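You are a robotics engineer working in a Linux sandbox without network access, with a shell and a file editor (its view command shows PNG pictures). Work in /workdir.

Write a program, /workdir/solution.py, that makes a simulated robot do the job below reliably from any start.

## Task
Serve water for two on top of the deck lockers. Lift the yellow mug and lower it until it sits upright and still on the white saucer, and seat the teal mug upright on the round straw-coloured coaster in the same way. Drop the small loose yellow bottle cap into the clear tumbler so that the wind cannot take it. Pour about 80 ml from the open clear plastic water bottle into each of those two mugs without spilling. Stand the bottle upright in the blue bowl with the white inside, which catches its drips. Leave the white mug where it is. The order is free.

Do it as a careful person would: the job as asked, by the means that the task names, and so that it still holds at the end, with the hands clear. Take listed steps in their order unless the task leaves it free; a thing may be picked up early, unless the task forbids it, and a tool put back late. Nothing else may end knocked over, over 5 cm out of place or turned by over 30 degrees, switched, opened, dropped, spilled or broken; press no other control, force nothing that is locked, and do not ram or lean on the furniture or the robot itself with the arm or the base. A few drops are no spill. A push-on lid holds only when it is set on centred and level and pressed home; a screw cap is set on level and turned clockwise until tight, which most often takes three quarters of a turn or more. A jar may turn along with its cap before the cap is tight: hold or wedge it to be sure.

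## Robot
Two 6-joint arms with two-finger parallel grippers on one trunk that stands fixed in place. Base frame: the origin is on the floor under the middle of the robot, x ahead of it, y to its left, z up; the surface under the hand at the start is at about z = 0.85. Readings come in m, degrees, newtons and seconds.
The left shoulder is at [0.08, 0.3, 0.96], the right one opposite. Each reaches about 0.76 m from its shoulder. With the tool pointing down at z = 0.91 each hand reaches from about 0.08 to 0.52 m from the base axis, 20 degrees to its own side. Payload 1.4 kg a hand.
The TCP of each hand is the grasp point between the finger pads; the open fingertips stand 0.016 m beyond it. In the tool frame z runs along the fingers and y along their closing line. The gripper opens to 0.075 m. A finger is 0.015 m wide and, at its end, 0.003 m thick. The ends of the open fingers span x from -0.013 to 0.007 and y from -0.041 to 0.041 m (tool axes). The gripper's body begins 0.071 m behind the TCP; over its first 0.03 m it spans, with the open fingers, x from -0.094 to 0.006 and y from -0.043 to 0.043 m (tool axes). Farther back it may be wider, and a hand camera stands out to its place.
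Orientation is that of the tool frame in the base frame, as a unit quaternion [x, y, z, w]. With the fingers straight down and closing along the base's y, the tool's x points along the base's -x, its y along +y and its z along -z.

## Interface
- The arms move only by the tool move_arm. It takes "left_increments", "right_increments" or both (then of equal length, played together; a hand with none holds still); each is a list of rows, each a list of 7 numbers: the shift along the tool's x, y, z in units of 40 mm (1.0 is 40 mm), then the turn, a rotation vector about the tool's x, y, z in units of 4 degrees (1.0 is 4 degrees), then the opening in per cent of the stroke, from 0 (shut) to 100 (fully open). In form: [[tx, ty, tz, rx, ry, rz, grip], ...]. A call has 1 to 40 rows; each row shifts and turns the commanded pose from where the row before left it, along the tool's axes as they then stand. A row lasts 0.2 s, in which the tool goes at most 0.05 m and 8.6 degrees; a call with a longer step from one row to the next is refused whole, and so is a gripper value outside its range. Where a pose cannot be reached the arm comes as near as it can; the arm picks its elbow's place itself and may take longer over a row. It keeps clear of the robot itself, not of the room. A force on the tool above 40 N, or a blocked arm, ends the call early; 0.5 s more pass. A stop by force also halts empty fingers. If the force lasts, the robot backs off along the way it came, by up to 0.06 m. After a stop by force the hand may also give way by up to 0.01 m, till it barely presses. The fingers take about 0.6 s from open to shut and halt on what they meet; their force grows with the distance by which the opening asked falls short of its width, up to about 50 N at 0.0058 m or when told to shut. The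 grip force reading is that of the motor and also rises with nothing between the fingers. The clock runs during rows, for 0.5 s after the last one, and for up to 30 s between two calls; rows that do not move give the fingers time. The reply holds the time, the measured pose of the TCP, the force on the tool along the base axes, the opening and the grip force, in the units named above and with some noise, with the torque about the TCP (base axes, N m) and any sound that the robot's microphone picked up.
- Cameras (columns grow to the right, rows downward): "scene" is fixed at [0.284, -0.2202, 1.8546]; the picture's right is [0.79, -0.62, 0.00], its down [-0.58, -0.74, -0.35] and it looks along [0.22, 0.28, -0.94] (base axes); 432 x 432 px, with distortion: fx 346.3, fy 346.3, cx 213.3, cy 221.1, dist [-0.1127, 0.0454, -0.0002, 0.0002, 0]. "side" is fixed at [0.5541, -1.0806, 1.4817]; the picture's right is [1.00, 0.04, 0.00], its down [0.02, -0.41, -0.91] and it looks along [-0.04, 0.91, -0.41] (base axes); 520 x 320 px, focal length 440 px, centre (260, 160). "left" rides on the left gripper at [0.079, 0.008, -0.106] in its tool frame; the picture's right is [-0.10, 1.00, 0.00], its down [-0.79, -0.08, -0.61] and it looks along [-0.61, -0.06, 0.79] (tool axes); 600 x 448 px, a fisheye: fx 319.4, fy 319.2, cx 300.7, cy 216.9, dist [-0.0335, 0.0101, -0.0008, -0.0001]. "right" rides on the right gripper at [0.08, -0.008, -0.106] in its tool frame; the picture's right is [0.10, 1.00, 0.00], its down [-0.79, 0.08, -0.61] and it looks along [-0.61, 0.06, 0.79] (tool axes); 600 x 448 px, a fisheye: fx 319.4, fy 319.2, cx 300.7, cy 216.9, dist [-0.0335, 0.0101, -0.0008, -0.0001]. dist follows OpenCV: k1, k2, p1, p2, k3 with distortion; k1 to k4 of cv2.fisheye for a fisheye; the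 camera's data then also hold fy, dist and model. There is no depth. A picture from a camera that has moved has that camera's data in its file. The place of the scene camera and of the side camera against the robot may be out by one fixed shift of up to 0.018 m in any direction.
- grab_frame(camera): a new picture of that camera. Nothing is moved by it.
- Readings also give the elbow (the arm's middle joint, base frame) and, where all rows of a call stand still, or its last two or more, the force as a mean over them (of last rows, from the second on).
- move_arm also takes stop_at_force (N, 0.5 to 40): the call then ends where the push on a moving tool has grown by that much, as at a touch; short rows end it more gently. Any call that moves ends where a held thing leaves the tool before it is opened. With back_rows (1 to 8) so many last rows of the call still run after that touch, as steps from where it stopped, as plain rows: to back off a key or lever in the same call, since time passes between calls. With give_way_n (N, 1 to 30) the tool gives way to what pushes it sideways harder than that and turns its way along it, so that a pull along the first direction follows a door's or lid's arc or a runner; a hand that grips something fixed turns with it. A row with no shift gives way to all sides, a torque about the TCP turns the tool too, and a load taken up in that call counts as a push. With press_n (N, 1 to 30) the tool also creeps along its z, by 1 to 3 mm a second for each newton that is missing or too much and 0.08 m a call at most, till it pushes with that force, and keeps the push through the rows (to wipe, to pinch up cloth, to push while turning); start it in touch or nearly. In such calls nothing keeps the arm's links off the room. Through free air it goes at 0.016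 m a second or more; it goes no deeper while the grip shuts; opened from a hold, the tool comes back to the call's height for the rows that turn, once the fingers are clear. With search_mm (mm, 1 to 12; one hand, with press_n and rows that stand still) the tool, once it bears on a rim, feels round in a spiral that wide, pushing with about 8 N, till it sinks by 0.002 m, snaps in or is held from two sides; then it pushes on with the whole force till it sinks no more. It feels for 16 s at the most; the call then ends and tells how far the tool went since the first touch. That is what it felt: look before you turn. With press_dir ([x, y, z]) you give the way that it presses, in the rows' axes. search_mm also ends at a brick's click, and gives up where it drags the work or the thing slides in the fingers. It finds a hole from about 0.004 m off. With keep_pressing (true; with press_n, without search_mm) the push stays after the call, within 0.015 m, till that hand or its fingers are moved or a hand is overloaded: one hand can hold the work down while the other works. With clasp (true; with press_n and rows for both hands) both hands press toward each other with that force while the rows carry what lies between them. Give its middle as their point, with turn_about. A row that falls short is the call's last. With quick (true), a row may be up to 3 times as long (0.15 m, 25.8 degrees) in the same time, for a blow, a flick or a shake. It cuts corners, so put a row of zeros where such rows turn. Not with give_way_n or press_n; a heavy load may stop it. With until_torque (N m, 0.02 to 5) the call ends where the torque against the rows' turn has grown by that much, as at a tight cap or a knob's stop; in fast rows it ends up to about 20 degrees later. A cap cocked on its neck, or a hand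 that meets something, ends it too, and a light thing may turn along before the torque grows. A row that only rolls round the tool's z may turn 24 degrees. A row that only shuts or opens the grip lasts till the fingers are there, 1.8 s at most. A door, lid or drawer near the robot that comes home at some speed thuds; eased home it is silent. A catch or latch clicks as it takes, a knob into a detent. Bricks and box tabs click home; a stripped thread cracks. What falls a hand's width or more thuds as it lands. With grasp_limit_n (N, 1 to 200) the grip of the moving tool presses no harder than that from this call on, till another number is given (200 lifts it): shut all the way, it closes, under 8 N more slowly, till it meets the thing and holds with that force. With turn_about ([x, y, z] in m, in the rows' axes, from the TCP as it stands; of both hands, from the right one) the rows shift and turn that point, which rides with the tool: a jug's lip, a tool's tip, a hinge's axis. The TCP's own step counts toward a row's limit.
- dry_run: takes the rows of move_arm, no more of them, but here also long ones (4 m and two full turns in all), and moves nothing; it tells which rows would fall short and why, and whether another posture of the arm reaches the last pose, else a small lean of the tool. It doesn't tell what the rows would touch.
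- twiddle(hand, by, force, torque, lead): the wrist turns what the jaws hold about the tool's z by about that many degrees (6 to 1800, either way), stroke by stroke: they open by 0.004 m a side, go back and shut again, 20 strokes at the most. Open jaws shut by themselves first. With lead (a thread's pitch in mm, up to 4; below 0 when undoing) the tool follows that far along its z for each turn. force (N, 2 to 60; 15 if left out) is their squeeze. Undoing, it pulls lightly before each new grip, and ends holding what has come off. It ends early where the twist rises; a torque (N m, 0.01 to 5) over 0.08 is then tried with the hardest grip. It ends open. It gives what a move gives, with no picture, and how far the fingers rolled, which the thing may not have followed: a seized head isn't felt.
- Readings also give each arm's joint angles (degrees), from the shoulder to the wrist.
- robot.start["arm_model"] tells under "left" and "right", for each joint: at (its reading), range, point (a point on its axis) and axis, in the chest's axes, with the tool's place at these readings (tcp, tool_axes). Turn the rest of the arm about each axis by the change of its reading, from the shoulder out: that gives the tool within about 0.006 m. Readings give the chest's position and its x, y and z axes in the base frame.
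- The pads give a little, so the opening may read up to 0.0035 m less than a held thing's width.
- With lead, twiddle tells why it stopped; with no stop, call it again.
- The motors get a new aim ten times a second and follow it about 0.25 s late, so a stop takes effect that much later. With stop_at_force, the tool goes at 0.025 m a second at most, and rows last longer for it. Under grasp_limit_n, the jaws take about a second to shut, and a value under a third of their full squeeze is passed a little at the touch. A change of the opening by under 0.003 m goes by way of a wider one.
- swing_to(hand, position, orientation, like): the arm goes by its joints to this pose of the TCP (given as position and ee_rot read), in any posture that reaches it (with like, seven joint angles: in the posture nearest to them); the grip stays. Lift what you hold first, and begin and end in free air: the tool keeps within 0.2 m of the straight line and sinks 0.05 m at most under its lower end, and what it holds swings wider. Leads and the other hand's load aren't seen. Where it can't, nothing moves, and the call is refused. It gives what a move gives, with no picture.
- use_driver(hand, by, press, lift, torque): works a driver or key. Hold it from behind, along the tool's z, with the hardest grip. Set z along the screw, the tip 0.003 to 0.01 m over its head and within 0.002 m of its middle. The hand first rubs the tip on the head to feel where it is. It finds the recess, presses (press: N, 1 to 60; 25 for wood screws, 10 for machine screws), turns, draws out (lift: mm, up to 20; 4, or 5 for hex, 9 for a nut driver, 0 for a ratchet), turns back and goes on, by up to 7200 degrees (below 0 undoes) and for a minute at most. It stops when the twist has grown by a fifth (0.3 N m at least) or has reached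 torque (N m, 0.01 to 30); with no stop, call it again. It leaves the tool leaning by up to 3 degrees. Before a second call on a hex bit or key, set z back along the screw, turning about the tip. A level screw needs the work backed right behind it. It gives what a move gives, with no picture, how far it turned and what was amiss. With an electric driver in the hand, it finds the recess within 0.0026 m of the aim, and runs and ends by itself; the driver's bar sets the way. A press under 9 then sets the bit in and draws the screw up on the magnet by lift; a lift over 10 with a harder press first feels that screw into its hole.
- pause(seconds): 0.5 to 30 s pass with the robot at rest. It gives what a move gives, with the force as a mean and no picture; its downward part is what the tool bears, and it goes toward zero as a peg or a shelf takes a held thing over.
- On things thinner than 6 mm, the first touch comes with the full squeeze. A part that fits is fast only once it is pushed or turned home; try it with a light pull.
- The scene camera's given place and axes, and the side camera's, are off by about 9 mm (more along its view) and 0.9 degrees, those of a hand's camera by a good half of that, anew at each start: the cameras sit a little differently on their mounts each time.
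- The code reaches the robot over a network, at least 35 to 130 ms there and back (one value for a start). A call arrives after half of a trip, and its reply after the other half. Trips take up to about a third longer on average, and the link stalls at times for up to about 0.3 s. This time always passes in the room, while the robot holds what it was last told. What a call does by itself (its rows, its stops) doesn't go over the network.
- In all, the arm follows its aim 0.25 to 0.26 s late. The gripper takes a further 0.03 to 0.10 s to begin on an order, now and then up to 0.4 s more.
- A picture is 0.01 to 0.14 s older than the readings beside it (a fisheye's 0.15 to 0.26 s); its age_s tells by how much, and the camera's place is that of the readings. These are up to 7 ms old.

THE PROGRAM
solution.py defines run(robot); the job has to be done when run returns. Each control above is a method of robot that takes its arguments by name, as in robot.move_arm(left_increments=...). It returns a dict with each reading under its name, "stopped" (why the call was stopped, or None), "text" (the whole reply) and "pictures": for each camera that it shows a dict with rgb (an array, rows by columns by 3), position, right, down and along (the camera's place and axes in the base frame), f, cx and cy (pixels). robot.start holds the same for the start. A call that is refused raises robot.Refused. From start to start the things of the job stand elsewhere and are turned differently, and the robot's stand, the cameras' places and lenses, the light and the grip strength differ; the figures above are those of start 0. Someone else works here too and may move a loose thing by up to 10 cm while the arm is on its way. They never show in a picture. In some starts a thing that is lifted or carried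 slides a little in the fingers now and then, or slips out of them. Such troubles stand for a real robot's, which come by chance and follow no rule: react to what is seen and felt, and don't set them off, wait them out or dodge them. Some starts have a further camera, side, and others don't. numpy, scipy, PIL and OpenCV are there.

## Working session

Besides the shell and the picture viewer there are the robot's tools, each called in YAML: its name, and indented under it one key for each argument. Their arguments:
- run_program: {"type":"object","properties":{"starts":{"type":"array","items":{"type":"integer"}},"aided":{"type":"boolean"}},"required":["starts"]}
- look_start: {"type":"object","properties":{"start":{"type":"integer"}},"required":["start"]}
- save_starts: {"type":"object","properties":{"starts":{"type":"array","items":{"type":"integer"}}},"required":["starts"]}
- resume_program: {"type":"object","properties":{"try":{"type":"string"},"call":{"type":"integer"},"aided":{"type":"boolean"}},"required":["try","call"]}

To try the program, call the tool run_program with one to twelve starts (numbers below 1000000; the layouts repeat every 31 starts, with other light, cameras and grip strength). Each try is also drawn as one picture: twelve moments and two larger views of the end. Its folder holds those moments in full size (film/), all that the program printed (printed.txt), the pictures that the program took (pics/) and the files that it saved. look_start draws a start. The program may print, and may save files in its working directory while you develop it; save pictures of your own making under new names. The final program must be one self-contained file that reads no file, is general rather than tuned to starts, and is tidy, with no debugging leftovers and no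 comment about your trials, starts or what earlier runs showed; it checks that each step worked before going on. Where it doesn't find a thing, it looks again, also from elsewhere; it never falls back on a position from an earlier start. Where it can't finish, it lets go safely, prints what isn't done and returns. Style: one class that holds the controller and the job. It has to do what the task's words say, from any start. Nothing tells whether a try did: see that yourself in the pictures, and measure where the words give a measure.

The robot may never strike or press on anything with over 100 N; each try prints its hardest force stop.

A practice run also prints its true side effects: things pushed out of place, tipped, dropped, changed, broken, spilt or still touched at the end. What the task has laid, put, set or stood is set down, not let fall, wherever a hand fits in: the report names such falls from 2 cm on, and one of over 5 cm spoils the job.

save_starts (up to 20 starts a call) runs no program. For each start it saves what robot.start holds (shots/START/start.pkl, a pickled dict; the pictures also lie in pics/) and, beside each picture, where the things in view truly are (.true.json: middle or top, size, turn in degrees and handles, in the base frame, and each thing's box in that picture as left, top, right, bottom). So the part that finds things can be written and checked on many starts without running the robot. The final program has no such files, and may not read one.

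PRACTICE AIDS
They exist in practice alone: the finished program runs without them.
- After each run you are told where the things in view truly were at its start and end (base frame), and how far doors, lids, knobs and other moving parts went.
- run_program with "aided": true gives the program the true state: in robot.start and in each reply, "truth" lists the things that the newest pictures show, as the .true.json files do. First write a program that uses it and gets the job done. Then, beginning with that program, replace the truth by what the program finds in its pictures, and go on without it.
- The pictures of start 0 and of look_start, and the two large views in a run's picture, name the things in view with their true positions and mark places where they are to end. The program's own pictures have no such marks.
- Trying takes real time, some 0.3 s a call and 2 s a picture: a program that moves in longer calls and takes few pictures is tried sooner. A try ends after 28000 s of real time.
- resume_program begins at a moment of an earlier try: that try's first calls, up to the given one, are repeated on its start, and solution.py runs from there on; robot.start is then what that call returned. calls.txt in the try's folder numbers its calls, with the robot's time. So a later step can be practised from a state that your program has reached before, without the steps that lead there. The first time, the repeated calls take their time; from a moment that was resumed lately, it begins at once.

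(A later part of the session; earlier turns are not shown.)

```bash
cd /workdir; cat src/a_const.py src/b_kin.py src/c_see.py
```

```text
"""Serves water for two on the deck lockers.

The things are tracked by fitting their outlines to the pictures.  The same filter estimates where the
cameras and the hands truly are, so every grasp and placing is aimed by sight just before it is made.
Lengths are in metres and angles in radians.  A pose is (x, y, z, azimuth, pitch, roll) of a TCP.
"""
from collections import namedtuple

import cv2
import numpy as np
from scipy.spatial.transform import Rotation

DEG = np.pi / 180
UP = np.array([0.0, 0.0, 1.0])
BALL = np.array([(np.cos(a) * np.cos(b), np.sin(a) * np.cos(b), np.sin(b))
                 for a in np.arange(8) * np.pi / 4 for b in np.arange(-2, 3) * np.pi / 4])
TOP = 0.85
SIDE = {"left": 1, "right": -1}
OTHER = {"left": "right", "right": "left"}
SCALE = np.array([1, 1, 1, 0.25, 0.25, 0.25])

# The arms.  Joints are ordered base, shoulder, elbow, wrist pitch, wrist yaw, roll.
BASE = np.array([0.06, 0.3, 0.96])
UPPER_ARM, FOREARM, WRIST = 0.264, np.array([-0.06, 0.245]), 0.074
TOOL = np.array([0.044, 0.0, 0.1663])
JOINT_RANGE = np.array([[-140, -80, 16, -88, -88, -118], [140, 115, 173, 88, 88, 118]]) * DEG
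JOINT_LOW = np.array([-120, -60, 17, -79, -82, -112]) * DEG
JOINT_HIGH = np.array([120, 110, 168, 85, 82, 112]) * DEG
# An arm reaches this far from shoulder to wrist; a pose up to SHORTFALL beyond that is taken as nearly as it goes.
LONGEST, SHORTFALL = 0.5095, 0.008
# The joints' stiffness in N m per radian, and the most by which a hand that is free trails its aim.
STIFFNESS, LONGEST_SAG = np.array([80.0, 80.0, 80.0, 10.0, 10.0, 10.0]), 0.075
STROKE = 0.075
APEX = np.array([0.003, 0.0, 0.016])

# Places for a hand: azimuth and radius from its arm's base, height, pitch, and perhaps yaw and roll.
PARKED = (55, 0.3, 1.1, 60)
LOOKOUTS = [dict.fromkeys(SIDE, (-10, 0.3, 1.12, 66)), {"left": (-30, 0.4, 1.13, 55)}, {"right": (-30, 0.4, 1.13, 55)},
            dict.fromkeys(SIDE, (0, 0.45, 1.16, 45, 0, -90))]

# Spheres (x, y, z, radius) round a finger, with y counted from its pad, and round the rest of a hand.
FINGER = np.array([[-0.001, 0.002, 0.009, 0.008], [-0.004, 0.007, -0.012, 0.011], [-0.008, 0.011, -0.033, 0.015],
                   [-0.011, 0.016, -0.052, 0.019], [-0.048, 0.012, -0.048, 0.020]])
PALM = np.array([[-0.012, 0.022, -0.075, 0.024], [-0.012, -0.022, -0.075, 0.024], [-0.08, 0.022, -0.072, 0.026],
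                 [-0.08, -0.022, -0.072, 0.026], [-0.044, 0, -0.11, 0.035], [-0.044, 0, -0.166, 0.04],
                 [0.015, 0, -0.117, 0.012], [0.048, 0, -0.117, 0.012], [0.083, 0, -0.115, 0.018]])
# Corners of a finger, and its two edges as the hand's camera sees them, from the tip back.
FINGER_HULL = np.array([[0.007, 0, 0.017], [-0.01, 0, 0.017], [0.007, 0.004, 0.017], [-0.066, 0, -0.04],
                        [-0.1, 0, -0.06], [0.007, 0, -0.06], [0.007, 0.034, -0.06], [0.007, 0.018, -0.022]])
FINGER_EDGES = np.array([[[-0.010, 0, 0.0049], [-0.016, 0, -0.0021], [-0.024, 0.0006, -0.0101],
                          [-0.032, 0.0013, -0.0181], [-0.040, 0.002, -0.0261]],
                         [[0.006, 0.0059, 0.0039], [0.006, 0.0073, -0.0041], [0.006, 0.0089, -0.0121],
                          [0.006, 0.0121, -0.0201], [0.006, 0.0155, -0.0281]]])

# Colour channels: weights of red, green and blue, and the step that makes a clear edge.
CHANNELS = {"yellow": ([0.5, 0.5, -1.0], 40), "teal": ([-0.6, 1.0, -0.4], 12), "white": ([0.6, 0.4, 0.0], 40),
            "red": ([1.0, 0.0, 0.0], 20), "green": ([-0.5, 1.0, -0.5], 10), "pale": ([1.0, 0.0, -0.45], 12),
            "blue": ([-0.5, -0.5, 1.0], 25), "band": ([0.5, 0.5, -1.0], 40)}
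AGAINST_DARK = ("white", "red", "pale")
BEHIND = 2.2

# Outlines: (kind, radius, height, channel, sign).  A "ring" is seen whole, "top" and "foot" are the arcs that
# bound a body, "face" is an arc across its front, "side" its two flanks; sign 1 is stronger inside or above.
OUTLINES = {
    "bowl": [("ring", 0.0649, 0.0561, "red", 1), ("ring", 0.0636, 0.0566, "blue", -1)],
    "saucer": [("ring", 0.0753, 0.0189, "white", 1)],
    "yellow mug": [("top", 0.0396, 0.089, "yellow", 1), ("side", 0.038, (0.01, 0.08), "yellow", 1),
                   ("foot", 0.0365, 0.0025, "yellow", 1), ("ring", 0.0346, 0.0864, "yellow", -1)],
    "teal mug": [("top", 0.0396, 0.089, "teal", 1), ("side", 0.038, (0.01, 0.08), "teal", 1),
                 ("foot", 0.0365, 0.0025, "teal", 1), ("ring", 0.0353, 0.0869, "teal", -1)],
    "coaster": [("ring", 0.0475, 0.0024, "yellow", 1)],
    "bottle": [("side", 0.0323, (0.01, 0.135), "pale", 1), ("foot", 0.0312, 0.002, "pale", 1),
               ("face", 0.0328, 0.0617, "green", 1), ("side", 0.0328, (0.064, 0.078), "green", 1),
               ("top", 0.0164, 0.1988, "band", 1), ("foot", 0.0154, 0.1964, "band", 1)],
    "white mug": [("top", 0.0398, 0.0884, "white", 1), ("side", 0.0384, (0.01, 0.08), "white", 1),
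                  ("foot", 0.0371, 0.0023, "white", 1)],
    "cap": [("top", 0.0152, 0.0112, "yellow", 1), ("foot", 0.0151, 0.0, "yellow", 1)],
    "tumbler": [("top", 0.0378, 0.09, "pale", 1), ("side", 0.0394, (0.06, 0.088), "pale", 1),
                ("foot", 0.0384, 0.0513, "pale", 1)],
}
# Bodies as upright cylinders (radius, height).
BODIES = {"saucer": [(0.075, 0.02)], "bowl": [(0.068, 0.059)], "coaster": [(0.047, 0.005)],
          "yellow mug": [(0.039, 0.088)], "teal mug": [(0.039, 0.088)], "white mug": [(0.039, 0.088)],
          "bottle": [(0.032, 0.16), (0.02, 0.213)], "tumbler": [(0.04, 0.092)], "cap": [(0.016, 0.013)]}
# Where each thing is to end, and how high above the lockers it rests there.
SEATS = {"cap": ("tumbler", 0.012), "teal mug": ("coaster", 0.005), "yellow mug": ("saucer", 0.006),
         "bottle": ("bowl", 0.007)}
AREA = (np.array([0.61, -0.02, TOP]), (0.25, 0.57))
MUGS = ("yellow mug", "teal mug", "white mug")
HANDLE = np.array([[0.050, 0.072], [0.063, 0.069], [0.072, 0.058], [0.072, 0.044], [0.064, 0.030], [0.050, 0.022]])
# Things that the scene camera alone finds, and the edge evidence that shows a thing to be in its place.
PLAIN = ("bowl", "saucer", "yellow mug", "teal mug", "coaster", "cap")
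SURE = {**dict.fromkeys(OUTLINES, 0.35), "bottle": 0.22}

# Grasps: opening, the tool's pitch (least, best, most, in degrees), range of the held width, force, weight.
Grip = namedtuple("Grip", "opening pitches widths force weight")
GRIPS = {"cap": Grip(0.055, (45, 66, 70), (0.02, 0.036), 15, 0.0),
         "bottle": Grip(STROKE, (4, 12, 20), (0.05, 0.068), 45, 4.6),
         **dict.fromkeys(MUGS[:2], Grip(0.04, (15, 62, 62), (0.0008, 0.02), 200, 2.5))}
# A way to take a thing: the hand, the grasp, how good it is, and how high the thing must rise on its way.
Plan = namedtuple("Plan", "hand grasp merit peak")

# Pouring: millilitres to a mug, and to a splash for each radian more; a tilt at which nothing flows, that at which
# the full bottle begins to run, and those that are planned for; how far out the soft arm can hold the full bottle,
# and a mug's inner radius and floor.
SERVING, YIELD, DRY_TILT, FIRST_FLOW = 80.0, 12.5 / DEG, 66 * DEG, 80 * DEG
POUR_TILTS = np.linspace(DRY_TILT, 100 * DEG, 35)
BOTTLE_REACH, MUG_BORE, MUG_FLOOR = 0.665, 0.0345, 0.006


class WaterService:
    """The controller and the job."""

    def __init__(self, robot):
        self.robot = robot
        self.reply = robot.start
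        self.random = np.random.default_rng(1)
        self.fixed = [name for name in ("scene", "side") if name in robot.start["pictures"]]
        self.command = {hand: self.reading(hand) for hand in SIDE}
        self.trim = {hand: np.zeros(6) for hand in SIDE}
        self.opening = {hand: STROKE for hand in SIDE}
        self.held = {hand: None for hand in SIDE}
        self.weight = {hand: 0.0 for hand in SIDE}
        self.load_centre = {hand: np.zeros(3) for hand in SIDE}
        self.wanted = {hand: self.read_joints(hand) for hand in SIDE}
        self.water = {"teal mug": 0.0, "yellow mug": 0.0}
        self.onset = FIRST_FLOW - 9 * DEG
        self.sought = list(OUTLINES)
        self.beside = {hand: None for hand in SIDE}
        self.pour_room = {}
        self.start_filter()

    # ------------------------------------------------------------------ geometry

    @staticmethod
    def turn(axis, angle):
        """Rotation matrices about the x, y or z axis."""
        angle = np.asarray(angle, float)
        matrix = np.zeros(angle.shape + (3, 3))
        i, j = (axis + 1) % 3, (axis + 2) % 3
        matrix[..., axis, axis] = 1
        matrix[..., i, i] = matrix[..., j, j] = np.cos(angle)
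        matrix[..., j, i] = np.sin(angle)
        matrix[..., i, j] = -np.sin(angle)
        return matrix

    @staticmethod
    def unit(vectors):
        return vectors / (np.linalg.norm(vectors, axis=-1, keepdims=True) + 1e-12)

    @staticmethod
    def heading(azimuth):
        return np.stack([np.cos(azimuth), np.sin(azimuth), np.zeros_like(azimuth)], -1)

    def axes(self, pose):
        return self.turn(2, pose[..., 3]) @ self.turn(1, pose[..., 4] + np.pi / 2) @ self.turn(2, pose[..., 5])

    @staticmethod
    def as_pose(position, axes):
        azimuth = np.arctan2(axes[..., 1, 2], axes[..., 0, 2])
        pitch = -np.arcsin(np.clip(axes[..., 2, 2], -1, 1))
        roll = np.arctan2(axes[..., 2, 1], -axes[..., 2, 0])
        return np.concatenate([position, np.stack([azimuth, pitch, roll], -1)], -1)

    def forward(self, hand, joints, links=False):
        """The TCP's position and axes at these joint angles, or the spheres round the arm's links."""
        base, shoulder, elbow, pitch, yaw, roll = np.moveaxis(joints, -1, 0)
        plane = self.turn(2, base)
        upper, fore = plane @ self.turn(1, shoulder), plane @ self.turn(1, shoulder + elbow)
        link = plane @ self.turn(1, shoulder + elbow + pitch - np.pi / 2)
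        at_shoulder = BASE * [1, SIDE[hand], 1] + 0.02 * plane[..., 0]
        at_elbow = at_shoulder + UPPER_ARM * upper[..., 2]
        at_pitch = at_elbow + FOREARM[0] * fore[..., 0] + FOREARM[1] * fore[..., 2]
        at_wrist = at_pitch + WRIST * link[..., 0]
        if links:
            bend = at_elbow + FOREARM[0] * fore[..., 0] + 0.05 * fore[..., 2]
            centres = [at_shoulder + k * (at_elbow - at_shoulder) for k in (0.25, 0.5, 0.75, 1)]
            centres += [bend + k * (at_pitch - bend) for k in (0, 0.25, 0.5, 0.75, 1)]
            centres = np.stack(centres + [at_wrist + 0.07 * link[..., 2]], -2)
            return centres, np.array([0.045, 0.045, 0.045, 0.055, 0.045, 0.04, 0.038, 0.038, 0.042, 0.038])
        axes = link @ self.turn(2, yaw) @ self.turn(1, np.pi / 2) @ self.turn(2, roll)
        return at_wrist + axes @ TOOL, axes

    def inverse(self, hand, position, axes, longest=1.0):
        """Joint angles for a TCP pose, and how much farther the arm could stretch."""
        wrist = position - axes @ TOOL - BASE * [1, SIDE[hand], 1]
        base = np.arctan2(wrist[..., 1], wrist[..., 0])
        local = self.turn(2, -base) @ axes
        yaw = np.arcsin(np.clip(local[..., 1, 2], -1, 1))
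        dip = np.arctan2(-local[..., 2, 2], local[..., 0, 2])
        roll = np.arctan2(local[..., 1, 0], local[..., 1, 1])
        out = np.hypot(wrist[..., 0], wrist[..., 1]) - 0.02 - WRIST * np.cos(dip)
        rise = wrist[..., 2] + WRIST * np.sin(dip)
        fore, span = np.hypot(*FOREARM), np.hypot(out, rise)
        cosine = (np.minimum(span, longest) ** 2 - UPPER_ARM ** 2 - fore ** 2) / (2 * UPPER_ARM * fore)
        bend = np.arccos(np.clip(cosine, -1, 1))
        shoulder = np.arctan2(out, rise) - np.arctan2(fore * np.sin(bend), UPPER_ARM + fore * np.cos(bend))
        elbow = bend + np.arctan2(-FOREARM[0], FOREARM[1])
        joints = np.stack([base, shoulder, elbow, dip + np.pi / 2 - shoulder - elbow, yaw, roll], -1)
        return joints, longest - span

    def reading(self, hand):
        return np.array(self.reply[hand + "_position"]), Rotation.from_quat(self.reply[hand + "_ee_rot"]).as_matrix()

    def read_joints(self, hand):
        return self.inverse(hand, *self.reading(hand))[0]

    def true_frame(self, hand, joints=None):
        """Where the TCP truly is at these read joint angles, by default the present ones."""
        error = self.state[self.slot[hand]]
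        joints = self.read_joints(hand) if joints is None else joints
        position, axes = self.forward(hand, joints + error[:6] + error[6:12])
        return position + error[12:], axes

    def true_pose(self, hand):
        return self.as_pose(*self.true_frame(hand))

    def joints_for(self, hand, pose):
        """The joint readings at which the TCP truly has this pose, and their room (negative: out of reach).
        Neither the arm as it is read nor the arm as it truly stands may be stretched out."""
        error = self.state[self.slot[hand]]
        outward = self.unit(pose[..., :2] - BASE[:2] * [1, SIDE[hand]])
        longest = LONGEST - np.maximum(0, outward @ error[12:14] + 0.003)
        joints, spare = self.inverse(hand, pose[..., :3] - error[12:], self.axes(pose), longest)
        joints = joints - error[:6] - error[6:12]
        return joints, np.minimum(5 * (spare + SHORTFALL), np.minimum(joints - JOINT_LOW, JOINT_HIGH - joints).min(-1))

    @staticmethod
    def both_fingers(points, opening):
        """Points given from one pad, as they lie on the two fingers."""
        moved = np.array(points, float)
        moved[..., 1] += opening / 2
        mirrored = moved.copy()
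        mirrored[..., 1] *= -1
        return np.concatenate([moved, mirrored])

    # ------------------------------------------------------------------ pictures

    def start_filter(self):
        """One Gaussian state: the things' feet, the fixed cameras' errors, each arm's joint offsets, backlash
        and shift, and how each hand's load lies in it.  At first an arm's shift makes up for its offsets."""
        arm = np.r_[np.array([1, 1.5, 2, 2.2, 2.2, 2.5, 0.3, 0.3, 0.4, 1.2, 1, 1]) * DEG, [0.004] * 3]
        spreads = {name: np.array([1.0, 1.0, 1e-4]) for name in OUTLINES}
        spreads.update({name: np.r_[[0.014] * 3, [1.0 * DEG] * 3] for name in self.fixed})
        spreads.update({hand: arm for hand in SIDE})
        spreads.update({(hand, "load"): np.ones(6) for hand in SIDE})
        ends = np.cumsum([len(spread) for spread in spreads.values()])
        self.slot = {name: slice(end - len(spreads[name]), end) for name, end in zip(spreads, ends)}
        self.spread = np.concatenate(list(spreads.values()))
        self.state, root = np.zeros(ends[-1]), np.diag(self.spread)
        self.known, self.handle, self.votes, self.mount, self.seen_at = [], {}, {}, {}, {}
        for hand in SIDE:
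            picture, (position, axes) = self.robot.start["pictures"][hand], self.reading(hand)
            self.mount[hand] = [(picture["position"] - position) @ axes, axes.T @ self.picture_axes(picture)]
            self.seen_at[hand] = self.read_joints(hand)
            first, shifts = self.slot[hand].start, self.twist(lambda: self.true_frame(hand), [hand], position)[:3]
< truncated lines 257-436 >
...s one where they overlap."""
        if self.holder(other) or self.holder(name):
            return bool(self.holder(other))
        if other in ("saucer", "coaster", "cap"):
            return False
        if name in ("saucer", "coaster"):
            return True
        if np.hypot(*(there - foot)[:2]) < 0.03:
            return name == "bowl"
        return np.hypot(*(there - eye)[:2]) < np.hypot(*(foot - eye)[:2])

    def outline(self, name, eye, axes):
        """A thing's edges as seen from eyes (..., 3), all relative to its foot.  For each feature: points,
        tangents, outward normals, which points show, the channel and its sign."""
        eye = (eye @ axes)[..., None, :]
        facing, distance = np.arctan2(eye[..., 1], eye[..., 0]), np.hypot(eye[..., 0], eye[..., 1])
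        features = []
        for kind, radius, height, channel, sign in OUTLINES[name]:
            flank = np.arccos(np.minimum(1, radius / (distance + 1e-9)))
            if kind == "side":
                height = np.tile(np.linspace(*height, 8), 2)
                radial = self.heading(facing + flank * np.repeat([1, -1], 8))
                tangents, outward, shows = UP + 0 * radial, radial, flank + 0 * height > 0.3
            else:
                around = np.linspace(-np.pi, np.pi, 32, endpoint=False)
                radial = self.heading(facing + around)
                tangents, rise, near = np.cross(UP, radial), eye[..., 2] - height, np.abs(around) < flank
                shows = {"ring": rise + 0 * around > 0.15 * distance, "top": near != (rise > 0),
                         "foot": near == (rise > 0), "face": np.abs(around) < flank - 0.25}[kind]
                outward = {"top": radial + UP, "foot": radial - UP, "face": 0 * radial - UP}.get(kind, radial)
            points = radial * radius + np.multiply.outer(height, UP)
            normals = self.unit(np.cross(tangents, points - eye))
            normals *= np.sign((normals * outward).sum(-1, keepdims=True))
            if channel in AGAINST_DARK:
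                shows = shows & (self.unit(eye - points) @ axes[2] > 0.26)
            features.append((points @ axes.T, tangents @ axes.T, normals @ axes.T, shows, channel, sign))
        return features

    def evidence(self, view, name, feet, mask, reach=0.003, axes=np.eye(3)):
        """For each of these feet: the summed edge evidence and the number of edge points in sight.  A background
        of its own colour does not speak against a single foot that is checked, but it does in a search."""
        total = count = 0
        rays = (feet - view["eye"]).astype(np.float32)
        for points, _, normals, shows, channel, sign in self.outline(name, -rays, axes):
            points = points + rays[..., None, :]
            step = normals * np.maximum(reach, 1.5 * np.linalg.norm(rays, axis=-1) / view["f"])[..., None, None]
            inner, outer = (self.lens(view, np.float32((points + k * step) @ view["axes"]))
                            for k in (-0.5 if channel == "band" else -1, 1))
            strong, weak = (self.sample(self.channel(view, channel), pixels) for pixels in (inner, outer)[::sign])
            contrast = np.tanh(strong - weak)
            if feet.ndim == 1 and sign == 1 and channel not in AGAINST_DARK:
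                shows = shows & ((weak < 0.8) | (contrast > 0.3))
            shows = shows & np.isfinite(contrast) & self.in_sight(view, mask, points, channel)
            total, count = total + np.where(shows, contrast, 0).sum(-1), count + shows.sum(-1)
        return total, count

    def support(self, view, name, mask=None, reach=0.003):
        """The edge evidence for a thing being where it is believed to be, and its points in sight."""
        if name == "bottle" and view["camera"] not in SIDE and self.seated(name):
            return 0, 0  # from afar it does not show against the bowl
        foot, axes = self.thing_frame(name, view["joints"])
        return self.evidence(view, name, foot, self.free_mask(view, name, foot) if mask is None else mask, reach, axes)

    def find_edges(self, view, points, tangents, normals, image, width):
        """Looks across an outline for the nearest step down in the image.  Gives the points that found one,
        how their pixels move across the edge as they shift, and how far off they lie."""
        pixels = self.project(view, points)
        slopes = np.stack([self.project(view, points + 1e-5 * axis) - pixels for axis in np.eye(3)], -1) / 1e-5
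        along = np.einsum("nij,nj->ni", slopes, tangents)
        across = self.unit(along[:, ::-1] * [1, -1])
        gradients = np.einsum("ni,nij->nj", across, slopes)
        flip = np.sign((gradients * normals).sum(-1, keepdims=True))
        offsets = np.arange(-width - 1.5, width + 1.6, 0.5)
        profiles = self.sample(image, pixels[:, None] + offsets[:, None] * (across * flip)[:, None])
        steps, offsets = np.nan_to_num(profiles[:, :-4] - profiles[:, 4:]), offsets[3:-3]
        peaks = (steps[:, 1:-1] >= steps[:, :-2]) & (steps[:, 1:-1] >= steps[:, 2:])
        merit = np.where(peaks, steps[:, 1:-1], 0) * np.exp(-0.5 * (offsets / width) ** 2)
        best, rows = merit.argmax(1), np.arange(len(points))
        before, peak, after = (steps[rows, best + k] for k in range(3))
        misses = offsets[best] + 0.25 * (before - after) / np.minimum(before - 2 * peak + after, -1e-6)
        good = (merit[rows, best] > 0.15) & ((points - view["eye"]) @ view["axes"][:, 2] > 0.02)
        return points[good], (gradients * flip)[good], misses[good]

    def edge_rows(self, view, name, width, mask):
        """All edge measurements of a thing, with their weights."""
        (foot, axes), rows = self.thing_frame(name, view["joints"]), []
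        for points, tangents, normals, shows, channel, sign in self.outline(name, view["eye"] - foot, axes):
            shows = shows & self.in_sight(view, mask, foot + points - view["eye"], channel)
            points, gradients, misses = self.find_edges(view, foot + points[shows], tangents[shows], normals[shows],
                                                        sign * self.channel(view, channel), width)
            doubt = 0.0015 if name in ("bottle", "tumbler") else 0.0008
            variances = (0.5 ** 2 + doubt ** 2 * (gradients ** 2).sum(-1)) * max(1, len(points) / 6)
            rows.append((points, gradients, misses, 1 / variances))
        return [np.concatenate(column) for column in zip(*rows)]

    @staticmethod
    def robust_step(design, misses, weights, width, information, drift):
        """A Gauss-Newton step that discounts stray edges; drift is how far the prior mean was left."""
        step = np.zeros(design.shape[1])
        for scale in (1.5, 1.0, 0.6, 0.4, 0.4):
            damped = weights / (1 + ((misses - design @ step) / (scale * width)) ** 2)
            normal = information + design.T @ (design * damped[:, None])
            step = np.linalg.solve(normal, design.T @ (misses * damped) - information @ drift)
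        return step, normal

    def age(self, view):
        """Lets old knowledge fade: things creep a little, and an arm's backlash changes as it moves."""
        for name in self.known:
            slot = self.slot[name]
            self.covariance[slot, slot] += np.diag([0.0004 ** 2, 0.0004 ** 2, 0])
        for hand in SIDE:
            travel = np.abs(view["joints"][hand] - self.seen_at[hand]).max()
            keep = 0.97 * np.exp(-travel / (45 * DEG))
            play, load = slice(self.slot[hand].start + 6, self.slot[hand].start + 12), self.slot[hand, "load"]
            self.state[play] *= keep
            self.covariance[play, :] *= keep
            self.covariance[:, play] *= keep
            self.covariance[play, play] += np.diag(self.spread[play] ** 2) * (1 - keep ** 2)
            if self.held[hand]:
                self.covariance[load, load] += self.slide(hand, 0.001, 0.7 * DEG)
            self.seen_at[hand] = view["joints"][hand]
        self.place_camera(view)

    def slide(self, hand, shift, turn):
        """The covariance of a load's sliding between the pads, and of its turning about the TCP.  The pads hold
        the bottle squarely, while a mug can rock on them."""
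        jacobian = self.twist(lambda: self.load_frame(hand), [(hand, "load")], np.zeros(3))
        back, rock = np.linalg.inv(jacobian[:, self.slot[hand, "load"]]), 0.12 if self.held[hand] == "bottle" else 0.5
        return back @ np.diag(np.square([shift, 0.7 * rock * shift, shift, rock * turn, turn, rock * turn])) @ back.T

    def edges(self, view, masks):
        """The outlines of these things that are in sight: names, rays, normals and the images that show them."""
        edges = []
        for name, mask in masks.items():
            foot, axes = self.thing_frame(name, view["joints"])
            for points, _, normals, shows, channel, sign in self.outline(name, view["eye"] - foot, axes):
                rays = foot + points - view["eye"]
                shows = shows & self.in_sight(view, mask, rays, channel)
                if shows.any():
                    edges.append((name, rays[shows], normals[shows], sign * self.channel(view, channel)))
        return edges

    def likeliest(self, sights):
        """The draw of six normal variables that best fits edges to their pictures.  A sight is a view, its
        edges, and the matrix that turns a draw into their shift and turn about the camera."""
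        elite = np.zeros((1, 6))
        for count, width, keep in ((1500, 1.4, 25), (600, 0.6, 15), (400, 0.35, 8), (300, 0.18, 4), (200, 0.08, 1)):
            draws = elite[np.arange(count) % len(elite)] + width * self.random.standard_normal((count, 6))
            draws[:len(elite)] = elite
            scores = -0.5 * (draws ** 2).sum(-1)
            for view, edges, root in sights:
                blur = np.linalg.norm(root.T @ np.r_[np.eye(3), np.cross(np.eye(3), edges[0][1][0])]) / np.sqrt(3)
                moves = draws @ root.T
                turns = np.float32(Rotation.from_rotvec(moves[:, 3:]).as_matrix().transpose(0, 2, 1) @ view["axes"])
                shifts = np.float32(moves[:, None, :3] @ view["axes"])
                for _, rays, normals, image in edges:
                    step = normals * np.clip(0.6 * width * blur, 0.0025, 0.018)
                    inner, outer = (self.sample(image, self.lens(view, np.float32(rays + k * step) @ turns + shifts))
                                    for k in (-1, 1))
                    scores += np.nan_to_num(np.tanh(inner - outer)).sum(-1)
            elite = draws[np.argsort(-scores)[:keep]]
        return elite[0]

    def align(self, view, names):
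        """Coarse search for how these things lie against the camera as a whole, within the uncertainty."""
        edges = self.edges(view, self.masks(view, names))
        if sum(len(edge[1]) for edge in edges) >= 12:
            jacobian = np.mean(list(self.twists(view, sorted({edge[0] for edge in edges})).values()), axis=0)
            spread = jacobian @ self.covariance @ jacobian.T + np.eye(6) * 1e-10
            root = np.linalg.cholesky(spread)
            move = root @ self.likeliest([(view, edges, root)])
            self.state += self.covariance @ jacobian.T @ np.linalg.solve(spread, move)
            self.place_camera(view)

    def masks(self, view, names):
        return {name: self.free_mask(view, name, self.thing_frame(name, view["joints"])[0]) for name in names}

    def absorb(self, view):
        """Updates the filter with one new picture: first the standing things, which fix the camera, then the loads."""
        self.age(view)
        for group in [self.known] + [[name] for name in self.loads()]:
            prior = self.state.copy()
            self.align(view, group)
            self.fit([view], group, prior)

    def fit(self, views, names, prior):
        """Fits the state to the edges of those of the named things that show where they are expected."""
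        information, sights = np.linalg.inv(self.covariance), []
        for view in views:
            self.place_camera(view)
            for name, mask in self.masks(view, names).items():
                total, count = self.support(view, name, mask, 0.004)
                if count >= 8 and total >= SURE[name] * count:
                    sights.append((view, name, mask, self.twists(view, [name])[name]))
        if not sights:
            self.state = prior.copy()
        for widest in (7, 4, 3, 2, 2) * bool(sights):
            blocks = []
            for view, name, mask, twist in sights:
                self.place_camera(view)
                width = widest if view["camera"] in SIDE else min(widest, 3)
                points, gradients, misses, weights = self.edge_rows(view, name, width, mask)
                design = np.c_[gradients, np.cross(points - view["eye"], gradients)] @ twist
                blocks.append((design, misses, weights, np.full(len(misses), width)))
            step, normal = self.robust_step(*map(np.concatenate, zip(*blocks)), information, self.state - prior)
            self.state += step
            self.covariance = np.linalg.inv((normal + normal.T) / 2)
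        for view in views:
            self.place_camera(view)

    def calibrate_mount(self, view):
        """Finds where a hand's camera sits, from the edges of the open fingers.  Tells whether it worked."""
        hand = view["camera"]
        position, axes = self.true_frame(hand, view["joints"][hand])
        opening, steps = view["widths"][hand], np.linspace(0, 1, 4, endpoint=False)[:, None]
        points = (FINGER_EDGES[:, :-1, None] + steps * np.diff(FINGER_EDGES, axis=1)[:, :, None]).reshape(-1, 3)
        tangents = np.repeat(np.diff(FINGER_EDGES, axis=1), len(steps), 1).reshape(-1, 3)
        outward = np.repeat([[0, -1, 0], [0, 1, 0]], len(points) // 2, 0)
        points = position + self.both_fingers(points, opening) @ axes.T
        tangents, outward = (self.both_fingers(vectors, 0) @ axes.T for vectors in (tangents, outward))
        dark, nominal = -self.channel(view, "red"), self.mount[hand][0].copy()
        shifts = self.random.normal(0, 0.006, (4000, 1, 3))
        inner, outer = (self.sample(dark, self.project(view, points + k * outward - shifts @ axes.T))
                        for k in (-0.002, 0.002))
        self.mount[hand][0] = nominal + shifts[np.nan_to_num(np.tanh(inner - outer)).sum(-1).argmax(), 0]
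        for width in (5, 3, 2, 2):
            self.place_camera(view)
            _, gradients, misses = self.find_edges(view, points, tangents, outward, dark, width)
            self.mount[hand][0] += self.robust_step(-gradients @ axes, misses, 0.3, width,
                                                    np.eye(3) / 0.005 ** 2, self.mount[hand][0] - nominal)[0]
        if (np.abs(misses) < 1).sum() < 0.7 * len(points):
            self.mount[hand][0] = nominal
            return False
        return True
```

```bash
cd /workdir; sed -n 18,202p src/c_see.py
```

```text
            self.mount[hand] = [(picture["position"] - position) @ axes, axes.T @ self.picture_axes(picture)]
            self.seen_at[hand] = self.read_joints(hand)
            first, shifts = self.slot[hand].start, self.twist(lambda: self.true_frame(hand), [hand], position)[:3]
            root[first + 12:first + 15, first:first + 6] = -shifts[:, first:first + 6] * arm[:6]
        self.covariance = root @ root.T

    def restart(self, key, values, spreads):
        slot = self.slot[key]
        self.state[slot] = values
        self.covariance[slot, :] = self.covariance[:, slot] = 0
        self.covariance[slot, slot] = np.diag(np.square(spreads))

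    def foot(self, name):
        return self.state[self.slot[name]].copy()

    def put(self, name, foot, spread=0.01):
        """Starts tracking a standing thing afresh at this place."""
        self.restart(name, foot, [spread, spread, 0.001 if foot[2] > TOP + 0.001 else 1e-4])
        self.votes.pop(name, None)
        if name not in self.known:
            self.known.append(name)

    def forget(self, name):
        if name in self.known:
            self.known.remove(name)

    @staticmethod
    def picture_axes(picture):
        return Rotation.from_matrix(np.array([picture["right"], picture["down"], picture["along"]]).T).as_matrix()

    def snap(self, camera):
        """Takes a picture and notes how the robot stood in it."""
        picture = self.robot.grab_frame(camera=camera)["pictures"][camera]
        view = dict(picture, camera=camera, maps={}, image=picture["rgb"].astype(np.float32),
                    joints={hand: self.read_joints(hand) for hand in SIDE},
                    widths={hand: self.reply[hand + "_width"] for hand in SIDE})
        self.place_camera(view)
        return view

    def camera_frame(self, view):
        camera = view["camera"]
        if camera in SIDE:
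            position, axes = self.true_frame(camera, view["joints"][camera])
            return position + axes @ self.mount[camera][0], axes @ self.mount[camera][1]
        error = self.state[self.slot[camera]]
        return view["position"] + error[:3], Rotation.from_rotvec(error[3:]).as_matrix() @ self.picture_axes(view)

    def place_camera(self, view):
        view["eye"], view["axes"] = self.camera_frame(view)

    def twist(self, frame, keys, pivot):
        """How a frame shifts and turns about a pivot with these parts of the state: 6 by the state's size."""
        origin, axes = frame()
        jacobian = np.zeros((6, len(self.state)))
        for index in np.r_[tuple(self.slot[key] for key in keys)]:
            self.state[index] += 1e-5
            moved, turned = frame()
            self.state[index] -= 1e-5
            change = turned @ axes.T
            jacobian[:, index] = np.r_[moved + change @ (pivot - origin) - pivot, change[[2, 0, 1], [1, 2, 0]]] / 1e-5
        return jacobian

    def twists(self, view, names):
        """For each thing, how it moves against the camera with the state."""
        camera = self.twist(lambda: self.camera_frame(view), [view["camera"]], view["eye"])
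        return {name: self.twist(lambda: self.thing_frame(name, view["joints"]),
                                 [hand, (hand, "load")] if hand else [name], view["eye"]) - camera
                for name, hand in zip(names, map(self.holder, names))}

    @staticmethod
    def lens(view, rays):
        """Pixels of rays given in the camera's axes."""
        x, y, z = np.moveaxis(rays, -1, 0)
        k = [float(value) for value in view.get("dist", np.zeros(5))]
        if view.get("model") == "fisheye":
            radius = np.hypot(x, y) + 1e-9
            angle = np.minimum(np.arctan2(radius, z), 1.7)
            square = angle * angle
            scale = angle * (1 + square * (k[0] + square * (k[1] + square * (k[2] + square * k[3])))) / radius
            u, v = x * scale, y * scale
        else:
            depth = np.maximum(z, 1e-3)
            x, y = np.clip(x / depth, -2, 2), np.clip(y / depth, -2, 2)
            square = x * x + y * y
            scale = 1 + square * (k[0] + square * (k[1] + square * k[4]))
            u = x * scale + 2 * k[2] * x * y + k[3] * (square + 2 * x * x)
            v = y * scale + k[2] * (square + 2 * y * y) + 2 * k[3] * x * y
        return np.stack([view["cx"] + view["f"] * u, view["cy"] + view.get("fy", view["f"]) * v], -1)

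    def project(self, view, points):
        return self.lens(view, (points - view["eye"]) @ view["axes"])

    @staticmethod
    def sample(image, pixels, outside=np.nan):
        flat = pixels.reshape(-1, 2).astype(np.float32)
        padded = np.concatenate([flat, np.zeros((1024 - len(flat) % 1024, 2), np.float32)]).reshape(-1, 1024, 2)
        values = cv2.remap(image, padded, None, cv2.INTER_LINEAR, borderValue=[outside] * 4)
        return values.reshape((-1,) + image.shape[2:])[:len(flat)].reshape(pixels.shape[:-1] + image.shape[2:])

    @staticmethod
    def channel(view, name):
        """A colour channel, in units of a clear edge.  That of the thin band on the bottle's neck is blank
        wherever something broad has its colour."""
        if name not in view["maps"]:
            weights, step = CHANNELS[name]
            image = view["maps"][name] = cv2.GaussianBlur(view["image"] @ np.float32(weights) / step, (0, 0), 0.7)
            if name == "band":
                disc = cv2.getStructuringElement(cv2.MORPH_ELLIPSE, (13, 13))
                broad = cv2.morphologyEx(np.uint8(cv2.medianBlur(image, 5) > 0.6), cv2.MORPH_OPEN, disc)
                image[cv2.dilate(broad, disc[4:-4, 4:-4]) > 0] = np.nan
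        return view["maps"][name]

    def holder(self, name):
        return next((hand for hand in SIDE if self.held[hand] == name), None)

    def loads(self):
        return [name for name in self.held.values() if name]

    def load_frame(self, hand):
        """The foot and axes of a hand's load, in the tool's axes."""
        values = self.state[self.slot[hand, "load"]]
        return values[:3].copy(), Rotation.from_rotvec(values[3:]).as_matrix()

    def thing_frame(self, name, joints=None):
        """A thing's foot and axes, whether it stands or is held."""
        hand = self.holder(name)
        if not hand:
            return self.foot(name), np.eye(3)
        (position, axes), (foot, lie) = self.true_frame(hand, joints and joints[hand]), self.load_frame(hand)
        return position + axes @ foot, axes @ lie

    def hull_points(self, name):
        """Points whose convex hulls make up a thing, in its own axes."""
        circle = self.heading(np.linspace(0, 2 * np.pi, 20, endpoint=False))
        parts = [np.concatenate([circle * radius + UP * z for z in (0, height / 2, height)])
                 for radius, height in BODIES[name]]
        if name == "bowl":
            parts[0][:20] *= 0.6
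        if name in self.handle:
            parts.append(HANDLE[:, :1] * self.heading(self.handle[name]) + HANDLE[:, 1:] * UP)
        return parts

    def free_mask(self, view, name=None, foot=None):
        """For each pixel, how deep the view of this thing is free; BEHIND marks other things in its background."""
        mask = np.full(view["image"].shape[:2], 2 * BEHIND, np.float32)
        covers, eye, ahead = [], view["eye"], view["axes"][:, 2]
        for hand in SIDE:
            position, axes = self.true_frame(hand, view["joints"][hand])
            if hand == view["camera"]:
                for finger in np.split(self.both_fingers(FINGER_HULL, view["widths"][hand]), 2):
                    between = [finger + k * (corner - finger) for corner in finger for k in (0.33, 0.67, 1)]
                    covers.append((0, position + np.concatenate(between) @ axes.T, 4))
                for edge in np.arange(-0.05, 0.05, 0.02):
                    plate = [(x, y, z) for x in (0.008, -0.1) for y in (edge, edge + 0.02) for z in (-0.058, -0.1)]
                    covers.append((0, position + np.array(plate) @ axes.T, 4))
                continue
            spheres = np.concatenate([self.both_fingers(FINGER, view["widths"][hand]), PALM])
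            centres, radii = self.forward(hand, view["joints"][hand], links=True)
            centres = np.concatenate([centres, position + spheres[:, :3] @ axes.T])
            for centre, radius in zip(centres, np.r_[radii, spheres[:, 3]]):
                if (centre - eye) @ ahead > radius:
                    covers.append((np.linalg.norm(centre - eye) - radius, centre + BALL * (radius + 0.008), 1))
        seat = SEATS[name][0] if name in SEATS else None
        for other in self.known + self.loads():
            there, axes = self.thing_frame(other, view["joints"])
            if other != name and (there - eye) @ ahead > 0:
                hides = other != seat if foot is None else self.hides(other, there, name, foot, eye)
                covers += [(0 if hides else BEHIND, there + part @ axes.T, 2) for part in self.hull_points(other)]
        for depth, points, border in sorted(covers, key=lambda cover: -cover[0]):
            hull = cv2.convexHull(np.clip(self.project(view, points), -3000, 3000).astype(np.int32))
            cv2.fillConvexPoly(mask, hull, depth)
            cv2.polylines(mask, [hull], True, depth, 2 * border)
        if view["camera"] in SIDE:
            cv2.circle(mask, (int(view["cx"]), int(view["cy"])), int(1.02 * view["f"]) + 100, 0, 200)
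        return mask

    def in_sight(self, view, mask, rays, channel=None):
        """Which points, given from the camera, the mask leaves free.  Clear plastic needs a free background too."""
        depth = 1.5 * BEHIND if channel == "pale" else np.linalg.norm(rays, axis=-1)
        return self.sample(mask, self.lens(view, np.float32(rays @ view["axes"])), 0) > depth

    def hides(self, other, there, name, foot, eye):
        """Whether another thing is in front of this one where they overlap."""
        if self.holder(other) or self.holder(name):
            return bool(self.holder(other))
```

```bash
cd /workdir; cat src/d_find.py src/f_move.py
```

```text
    # ------------------------------------------------------------------ finding things

    @staticmethod
    def lattice(centre, half, step):
        x, y = np.meshgrid(*(np.arange(-int(size / step), int(size / step) + 1) * step for size in half))
        return centre + np.stack([x.ravel(), y.ravel(), 0 * x.ravel()], -1)

    def resting(self, name, feet):
        """These places at the height at which the thing would rest there, on the lockers or on its seat."""
        feet = np.array(feet)
        feet[..., 2] = TOP
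        if name in SEATS and SEATS[name][0] in self.known:
            seat, height = SEATS[name]
            feet[..., 2] += height * (np.linalg.norm((feet - self.foot(seat))[..., :2], axis=-1) < BODIES[seat][0][0])
        return feet

    @staticmethod
    def paired(name, other):
        return any({thing, seat} == {name, other} for thing, (seat, _) in SEATS.items())

    def match(self, views, name, feet, masks, reach):
        """How well a thing would fit the pictures at each of these feet: up to 1, and 0 where it is unseen."""
        total, count = np.sum([self.evidence(view, name, feet, mask, reach) for view, mask in zip(views, masks)], 0)
        return total / (count + 4 * len(OUTLINES[name]) + 6)

    def search(self, name, views, centre, half):
        """The best vacant place for a thing within a rectangle, and its match."""
        masks = [self.free_mask(view, name) for view in views]
        feet = self.lattice(centre, half, 0.008)
        for other in self.known:
            if other != name and not self.paired(name, other):
                least = min(BODIES[name][0][0], 0.065) + min(BODIES[other][0][0], 0.065) - 0.02
                feet = feet[np.hypot(*(feet - self.foot(other))[:, :2].T) > least]
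        feet = self.resting(name, feet)
        best = feet[np.argsort(-self.match(views, name, feet, masks, 0.006))[:12]]
        feet = np.concatenate([self.lattice(foot, (0.006, 0.006), 0.002) for foot in best])
        scores = self.match(views, name, feet, masks, 0.003)
        return feet[scores.argmax()], scores.max()

    def locate(self, name, views, centre=AREA[0], half=AREA[1], least=0.33):
        """Searches for a thing and tracks it from where it is found.  Tells whether it was."""
        foot, score = self.search(name, views, centre, half)
        if score > least:
            self.put(name, foot, 0.02)
            for view in sorted(views, key=lambda view: -(self.agreement([view], name) or 0)):
                self.fit([view], [name], self.state.copy())
        return score > least

    def agreement(self, views, name):
        """The mean edge evidence for a thing being where it is believed to be, or None if too little shows."""
        total, count = np.sum([self.support(view, name) for view in views], 0)
        return total / count if count >= 12 else None

    def sees(self, views, name):
        return (self.agreement(views, name) or 0) > SURE[name]

    def doubted(self, views, name):
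        """Whether the pictures as a whole, or one from a hand, speak against the belief about a thing."""
        groups = [views] + [[view] for view in views if view["camera"] in SIDE]
        agreements = [self.agreement(group, name) for group in groups]
        return any(agreement is not None and agreement < SURE[name] for agreement in agreements)

    def look(self, *cameras):
        """Takes pictures, updates the filter, and tracks down whatever has been moved or has slid."""
        views = [self.snap(camera) for camera in cameras]
        for view in views:
            self.absorb(view)
        slid = [name for name in self.loads()
                if name != "cap" and (self.refit_load(name, views) or self.doubted(views, name))]
        doubted = [name for name in self.known if self.doubted(views, name)]
        for camera in self.fixed:
            if (slid or doubted) and camera not in cameras:
                views.append(self.snap(camera))
                self.absorb(views[-1])
        for name in slid:
            if self.doubted(views, name):
                self.refit_load(name, views, self.likeliest_drop(name, views))
        for name in doubted:
            agreement = self.agreement(views, name) or 0
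            if agreement < SURE[name] + 0.15:
                self.locate(name, views, self.foot(name), (0.13, 0.13), max(0.3, agreement + 0.05))
        for view in views:
            for name in MUGS:
                if name in self.known:
                    self.vote_handle(view, name)
        return views

    def likeliest_drop(self, name, views):
        """How far along its own axis a load has run down through the fingers, by the pictures."""
        foot, axes = self.thing_frame(name)
        drops = np.arange(0, 0.08, 0.002)
        feet = foot - np.outer(drops, axes[:, 2])
        totals = sum(self.evidence(view, name, feet, self.free_mask(view, name, foot), 0.004, axes)[0]
                     for view in views)
        return drops[np.argmax(totals - 1e3 * (feet[:, 2] < TOP - 0.008) * (drops > 0))]

    def refit_load(self, name, views, drop=0.0):
        """Fits a load anew as if it had slid in the fingers.  Keeps that, and says so, if it fits clearly better."""
        hand, before = self.holder(name), (self.state.copy(), self.covariance.copy())
        total, count = np.sum([self.support(view, name) for view in views], 0)
        slot = self.slot[hand, "load"]
        self.state[slot] -= np.r_[drop * self.load_frame(hand)[1][:, 2], 0, 0, 0]
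        prior, spread = self.state.copy(), self.slide(hand, 0.007, 7 * DEG)
        root, sights = np.linalg.cholesky(spread), []
        for view in views:
            self.place_camera(view)
            edges = self.edges(view, self.masks(view, [name]))
            if edges:
                sights.append((view, edges, self.twists(view, [name])[name][:, slot] @ root))
        self.state[slot] += root @ self.likeliest(sights)
        self.covariance[slot, slot] += spread
        self.fit(views, [name], prior)
        slid = sum(self.support(view, name)[0] for view in views) > total + 3 + 0.04 * count
        if not slid:
            self.state, self.covariance = before
        for view in views:
            self.place_camera(view)
        return slid

    def vote_handle(self, view, name):
        """Gathers evidence for the side on which a mug has its handle, from the colour beside its body."""
        foot, yaws = self.foot(name), np.arange(72) * 5 * DEG
        mask, image = self.free_mask(view, name, foot), self.channel(view, OUTLINES[name][0][3])
        rim = foot + 0.037 * self.heading(yaws) + 0.086 * UP
        shows = self.in_sight(view, mask, rim - view["eye"])
        if shows.sum() < 20 or not self.sees([view], name):
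            return
        body = self.project(view, foot + self.hull_points(name)[0] * [1.08, 1.08, 1.03])
        cv2.fillConvexPoly(mask, cv2.convexHull(body.astype(np.int32)), 0)
        points = foot + HANDLE[:, :1] * self.heading(yaws)[:, None] + HANDLE[:, 1:] * UP
        colour, own = (self.sample(image, self.project(view, part), 0) for part in (points, rim[shows]))
        votes = np.clip(3 * (colour / max(np.percentile(own, 70), 0.3) - 0.6), -1, 1)
        votes *= self.in_sight(view, mask, points - view["eye"])
        self.votes[name] = 0.9 * self.votes.get(name, 0) + votes.sum(-1)
        self.handle[name] = yaws[sum(np.roll(self.votes[name], k) for k in (-1, 0, 1)).argmax()]

    # ------------------------------------------------------------------ moving

    def sag(self, hand, joints):
        """How far each joint gives way, in radians for each newton of load."""
        position, axes = self.forward(hand, joints[..., None, :] + np.r_[np.zeros((1, 6)), 1e-4 * np.eye(6)])
        heights = (position + axes @ self.load_centre[hand])[..., 2]
        return (heights[..., 1:] - heights[..., :1]) / 1e-4 / STIFFNESS

    def play(self, hand, joints, weights=None, **options):
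        """Runs through these joint readings, one a row, aiming past them by what the load will sag."""
        joints = np.array(joints)
        weights = np.broadcast_to(self.weight[hand] if weights is None else weights, len(joints))
        aims = joints + self.trim[hand] + self.sag(hand, joints) * weights[:, None]
        frames = [self.command[hand]]
        for position, axes in zip(*self.forward(hand, np.clip(aims, *JOINT_RANGE))):
            start, turned = frames[-1]
            turn = Rotation.from_matrix(turned.T @ axes).as_rotvec()
            parts = int(max(np.linalg.norm(position - start) / 0.048, np.linalg.norm(turn) / (8.3 * DEG))) + 1
            frames += [(start + share * (position - start), turned @ Rotation.from_rotvec(share * turn).as_matrix())
                       for share in np.arange(1, parts + 1) / parts]
        self.wanted[hand] = joints[-1]
        for first in range(1, len(frames), 40):
            self.send(hand, frames[first:first + 40], **options)

    def send(self, hand, frames, **options):
        """One call that leads the hand's aim through these frames.  Raises if the arm or its load did not follow."""
        rows = [[*(position - start) @ turned / 0.04, *Rotation.from_matrix(turned.T @ axes).as_rotvec() / (4 * DEG),
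                 100 * self.opening[hand] / STROKE]
                for (start, turned), (position, axes) in zip([self.command[hand]] + frames, frames)]
        self.reply = self.robot.move_arm(**{hand + "_increments": np.array(rows).tolist()}, **options)
        self.command[hand] = frames[-1]
        stop = self.reply["stopped"] or ("out of reach" if "out of reach" in self.reply["text"] else "")
        lost = self.held[hand] and self.reply[hand + "_width"] < GRIPS[self.held[hand]].widths[0]
        if lost:
            self.drop_load(hand)
        if self.held[hand] and "blocked" in stop and f"row {len(rows)} " in stop:
            # An arm that only sags under its load can count as blocked once the rows are done, and then sinks.
            # If it rises to its aim again, nothing is in its way.
            self.swing(hand, *frames[-1])
            if np.linalg.norm(frames[-1][0] - self.reading(hand)[0]) < LONGEST_SAG:
                return
        if stop:
            self.resume(hand)
            raise RuntimeError(f"the {hand} arm stopped: {stop}")
        if lost:
            raise RuntimeError(f"the {hand} hand lost its load")

    def swing(self, hand, position, axes):
        """Gives the hand a new aim close by, whatever its aim was."""
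        self.reply = self.robot.swing_to(hand=hand, position=position.tolist(), like=self.reply[hand + "_joint angles"],
                                         orientation=Rotation.from_matrix(axes).as_quat().tolist())
        self.command[hand] = position, axes

    def resume(self, hand):
        """After a stop the robot's own aim is unknown, so this sets a new one where the arm is."""
        self.wanted[hand], self.trim[hand] = self.read_joints(hand), np.zeros(6)
        aim = self.wanted[hand] + self.sag(hand, self.wanted[hand]) * self.weight[hand]
        self.command[hand] = self.reading(hand)
        self.swing(hand, *self.forward(hand, np.clip(aim, *JOINT_RANGE)))

    def follow(self, hand, poses, speed):
        """Goes along a path of poses at about this speed, starting and stopping gently."""
        lengths = np.r_[0, np.cumsum(np.linalg.norm(np.diff(poses, axis=0) * SCALE, axis=-1))]
        count = int(lengths[-1] / (0.2 * speed)) + 3
        paces = np.minimum(np.minimum(np.arange(count) + 1, count - np.arange(count)), 3)
        stations = np.r_[np.cumsum(paces) / paces.sum(), 1] * lengths[-1]
        joints, room = self.joints_for(hand, np.array([np.interp(stations, lengths, part) for part in poses.T]).T)
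        if room[-1] < -3 * DEG:
            raise RuntimeError(f"the {hand} arm cannot reach")
        self.play(hand, joints)

    def glide(self, hand, pose, tolerance=0.0015):
        """A short straight move, corrected until the readings agree with it."""
        self.follow(hand, np.array([self.as_pose(*self.true_frame(hand, self.wanted[hand])), pose]), 0.045)
        self.settle(hand, tolerance)

    def settle(self, hand, tolerance=0.0015):
        """Aims past the wanted joint readings by what friction holds back; what is left over is put down to weight."""
        joints, most = self.wanted[hand], 0.25 / STIFFNESS + DEG
        for _ in range(3):
            if np.linalg.norm(self.forward(hand, joints)[0] - self.reading(hand)[0]) < tolerance:
                break
            trim = self.trim[hand] + 0.9 * (joints - self.read_joints(hand))
            self.trim[hand] = np.clip(trim, -most, most)
            if self.held[hand] not in (None, "cap"):
                sag = self.sag(hand, joints)
                self.weight[hand] = np.clip(self.weight[hand] + (trim - self.trim[hand]) @ sag / (sag @ sag), 0, 6)
            self.play(hand, [joints] * 2)

    def travel(self, hand, goal, short=0.0):
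        """Goes to a pose by a free way, or to where so much of the way is left."""
        carrying = self.held[hand] not in (None, "cap")
        poses = self.route(hand, self.true_pose(hand), goal, self.own_spheres(hand), self.obstacles(hand), carrying)
        if poses is None:
            raise RuntimeError(f"the {hand} arm has no free way")
        left = np.r_[np.cumsum(np.linalg.norm(np.diff(poses, axis=0) * SCALE, axis=-1)[::-1])[::-1], 0]
        if short and left[0] < short + 0.04:
            return
        self.trim[hand] = np.zeros(6)
        self.follow(hand, poses[left >= short], 0.1 if carrying else 0.2)

    def sweep(self, hand, pose):
        """Goes to a pose by turning the joints evenly; for moves that keep away from the lockers."""
        start, goal = self.wanted[hand], self.joints_for(hand, pose)[0]
        steps = np.linspace(0, 1, int(np.abs(goal - start).max() / (7 * DEG)) + 3)[1:]
        self.play(hand, start + np.r_[steps, 1][:, None] * (goal - start))

    def park(self, hand):
        pose = self.polar(hand, *PARKED)
        if not self.held[hand] and np.linalg.norm(self.true_pose(hand)[:3] - pose[:3]) > 0.05:
            self.travel(hand, pose)

    def grip(self, hand, opening, rows=4, **options):
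        self.opening[hand] = opening
        self.play(hand, [self.wanted[hand]] * rows, **options)

    def take_load(self, hand, name):
        """From now on the thing is tracked in the tool's axes."""
        position, axes = self.true_frame(hand)
        foot, slot = (self.foot(name) - position) @ axes, self.slot[hand, "load"]
        if name not in MUGS:
            foot[1] = 0
        self.restart((hand, "load"), np.r_[foot, Rotation.from_matrix(axes.T).as_rotvec()], [0.0015] * 3 + [DEG] * 3)
        self.covariance[slot, slot] += self.slide(hand, 0.002, (8 if name in MUGS else 2) * DEG)
        self.load_centre[hand] = foot + axes[2] * BODIES[name][0][1] * 0.45
        self.held[hand] = name
        self.forget(name)

    def drop_load(self, hand):
        """From now on the hand's load is tracked where it stands."""
        name = self.held[hand]
        foot, axes = self.thing_frame(name)
        if name in self.handle:
            self.handle[name] += np.arctan2(axes[1, 0], axes[0, 0])
        self.held[hand], self.weight[hand] = None, 0.0
        self.put(name, self.resting(name, foot), 0.012)
```

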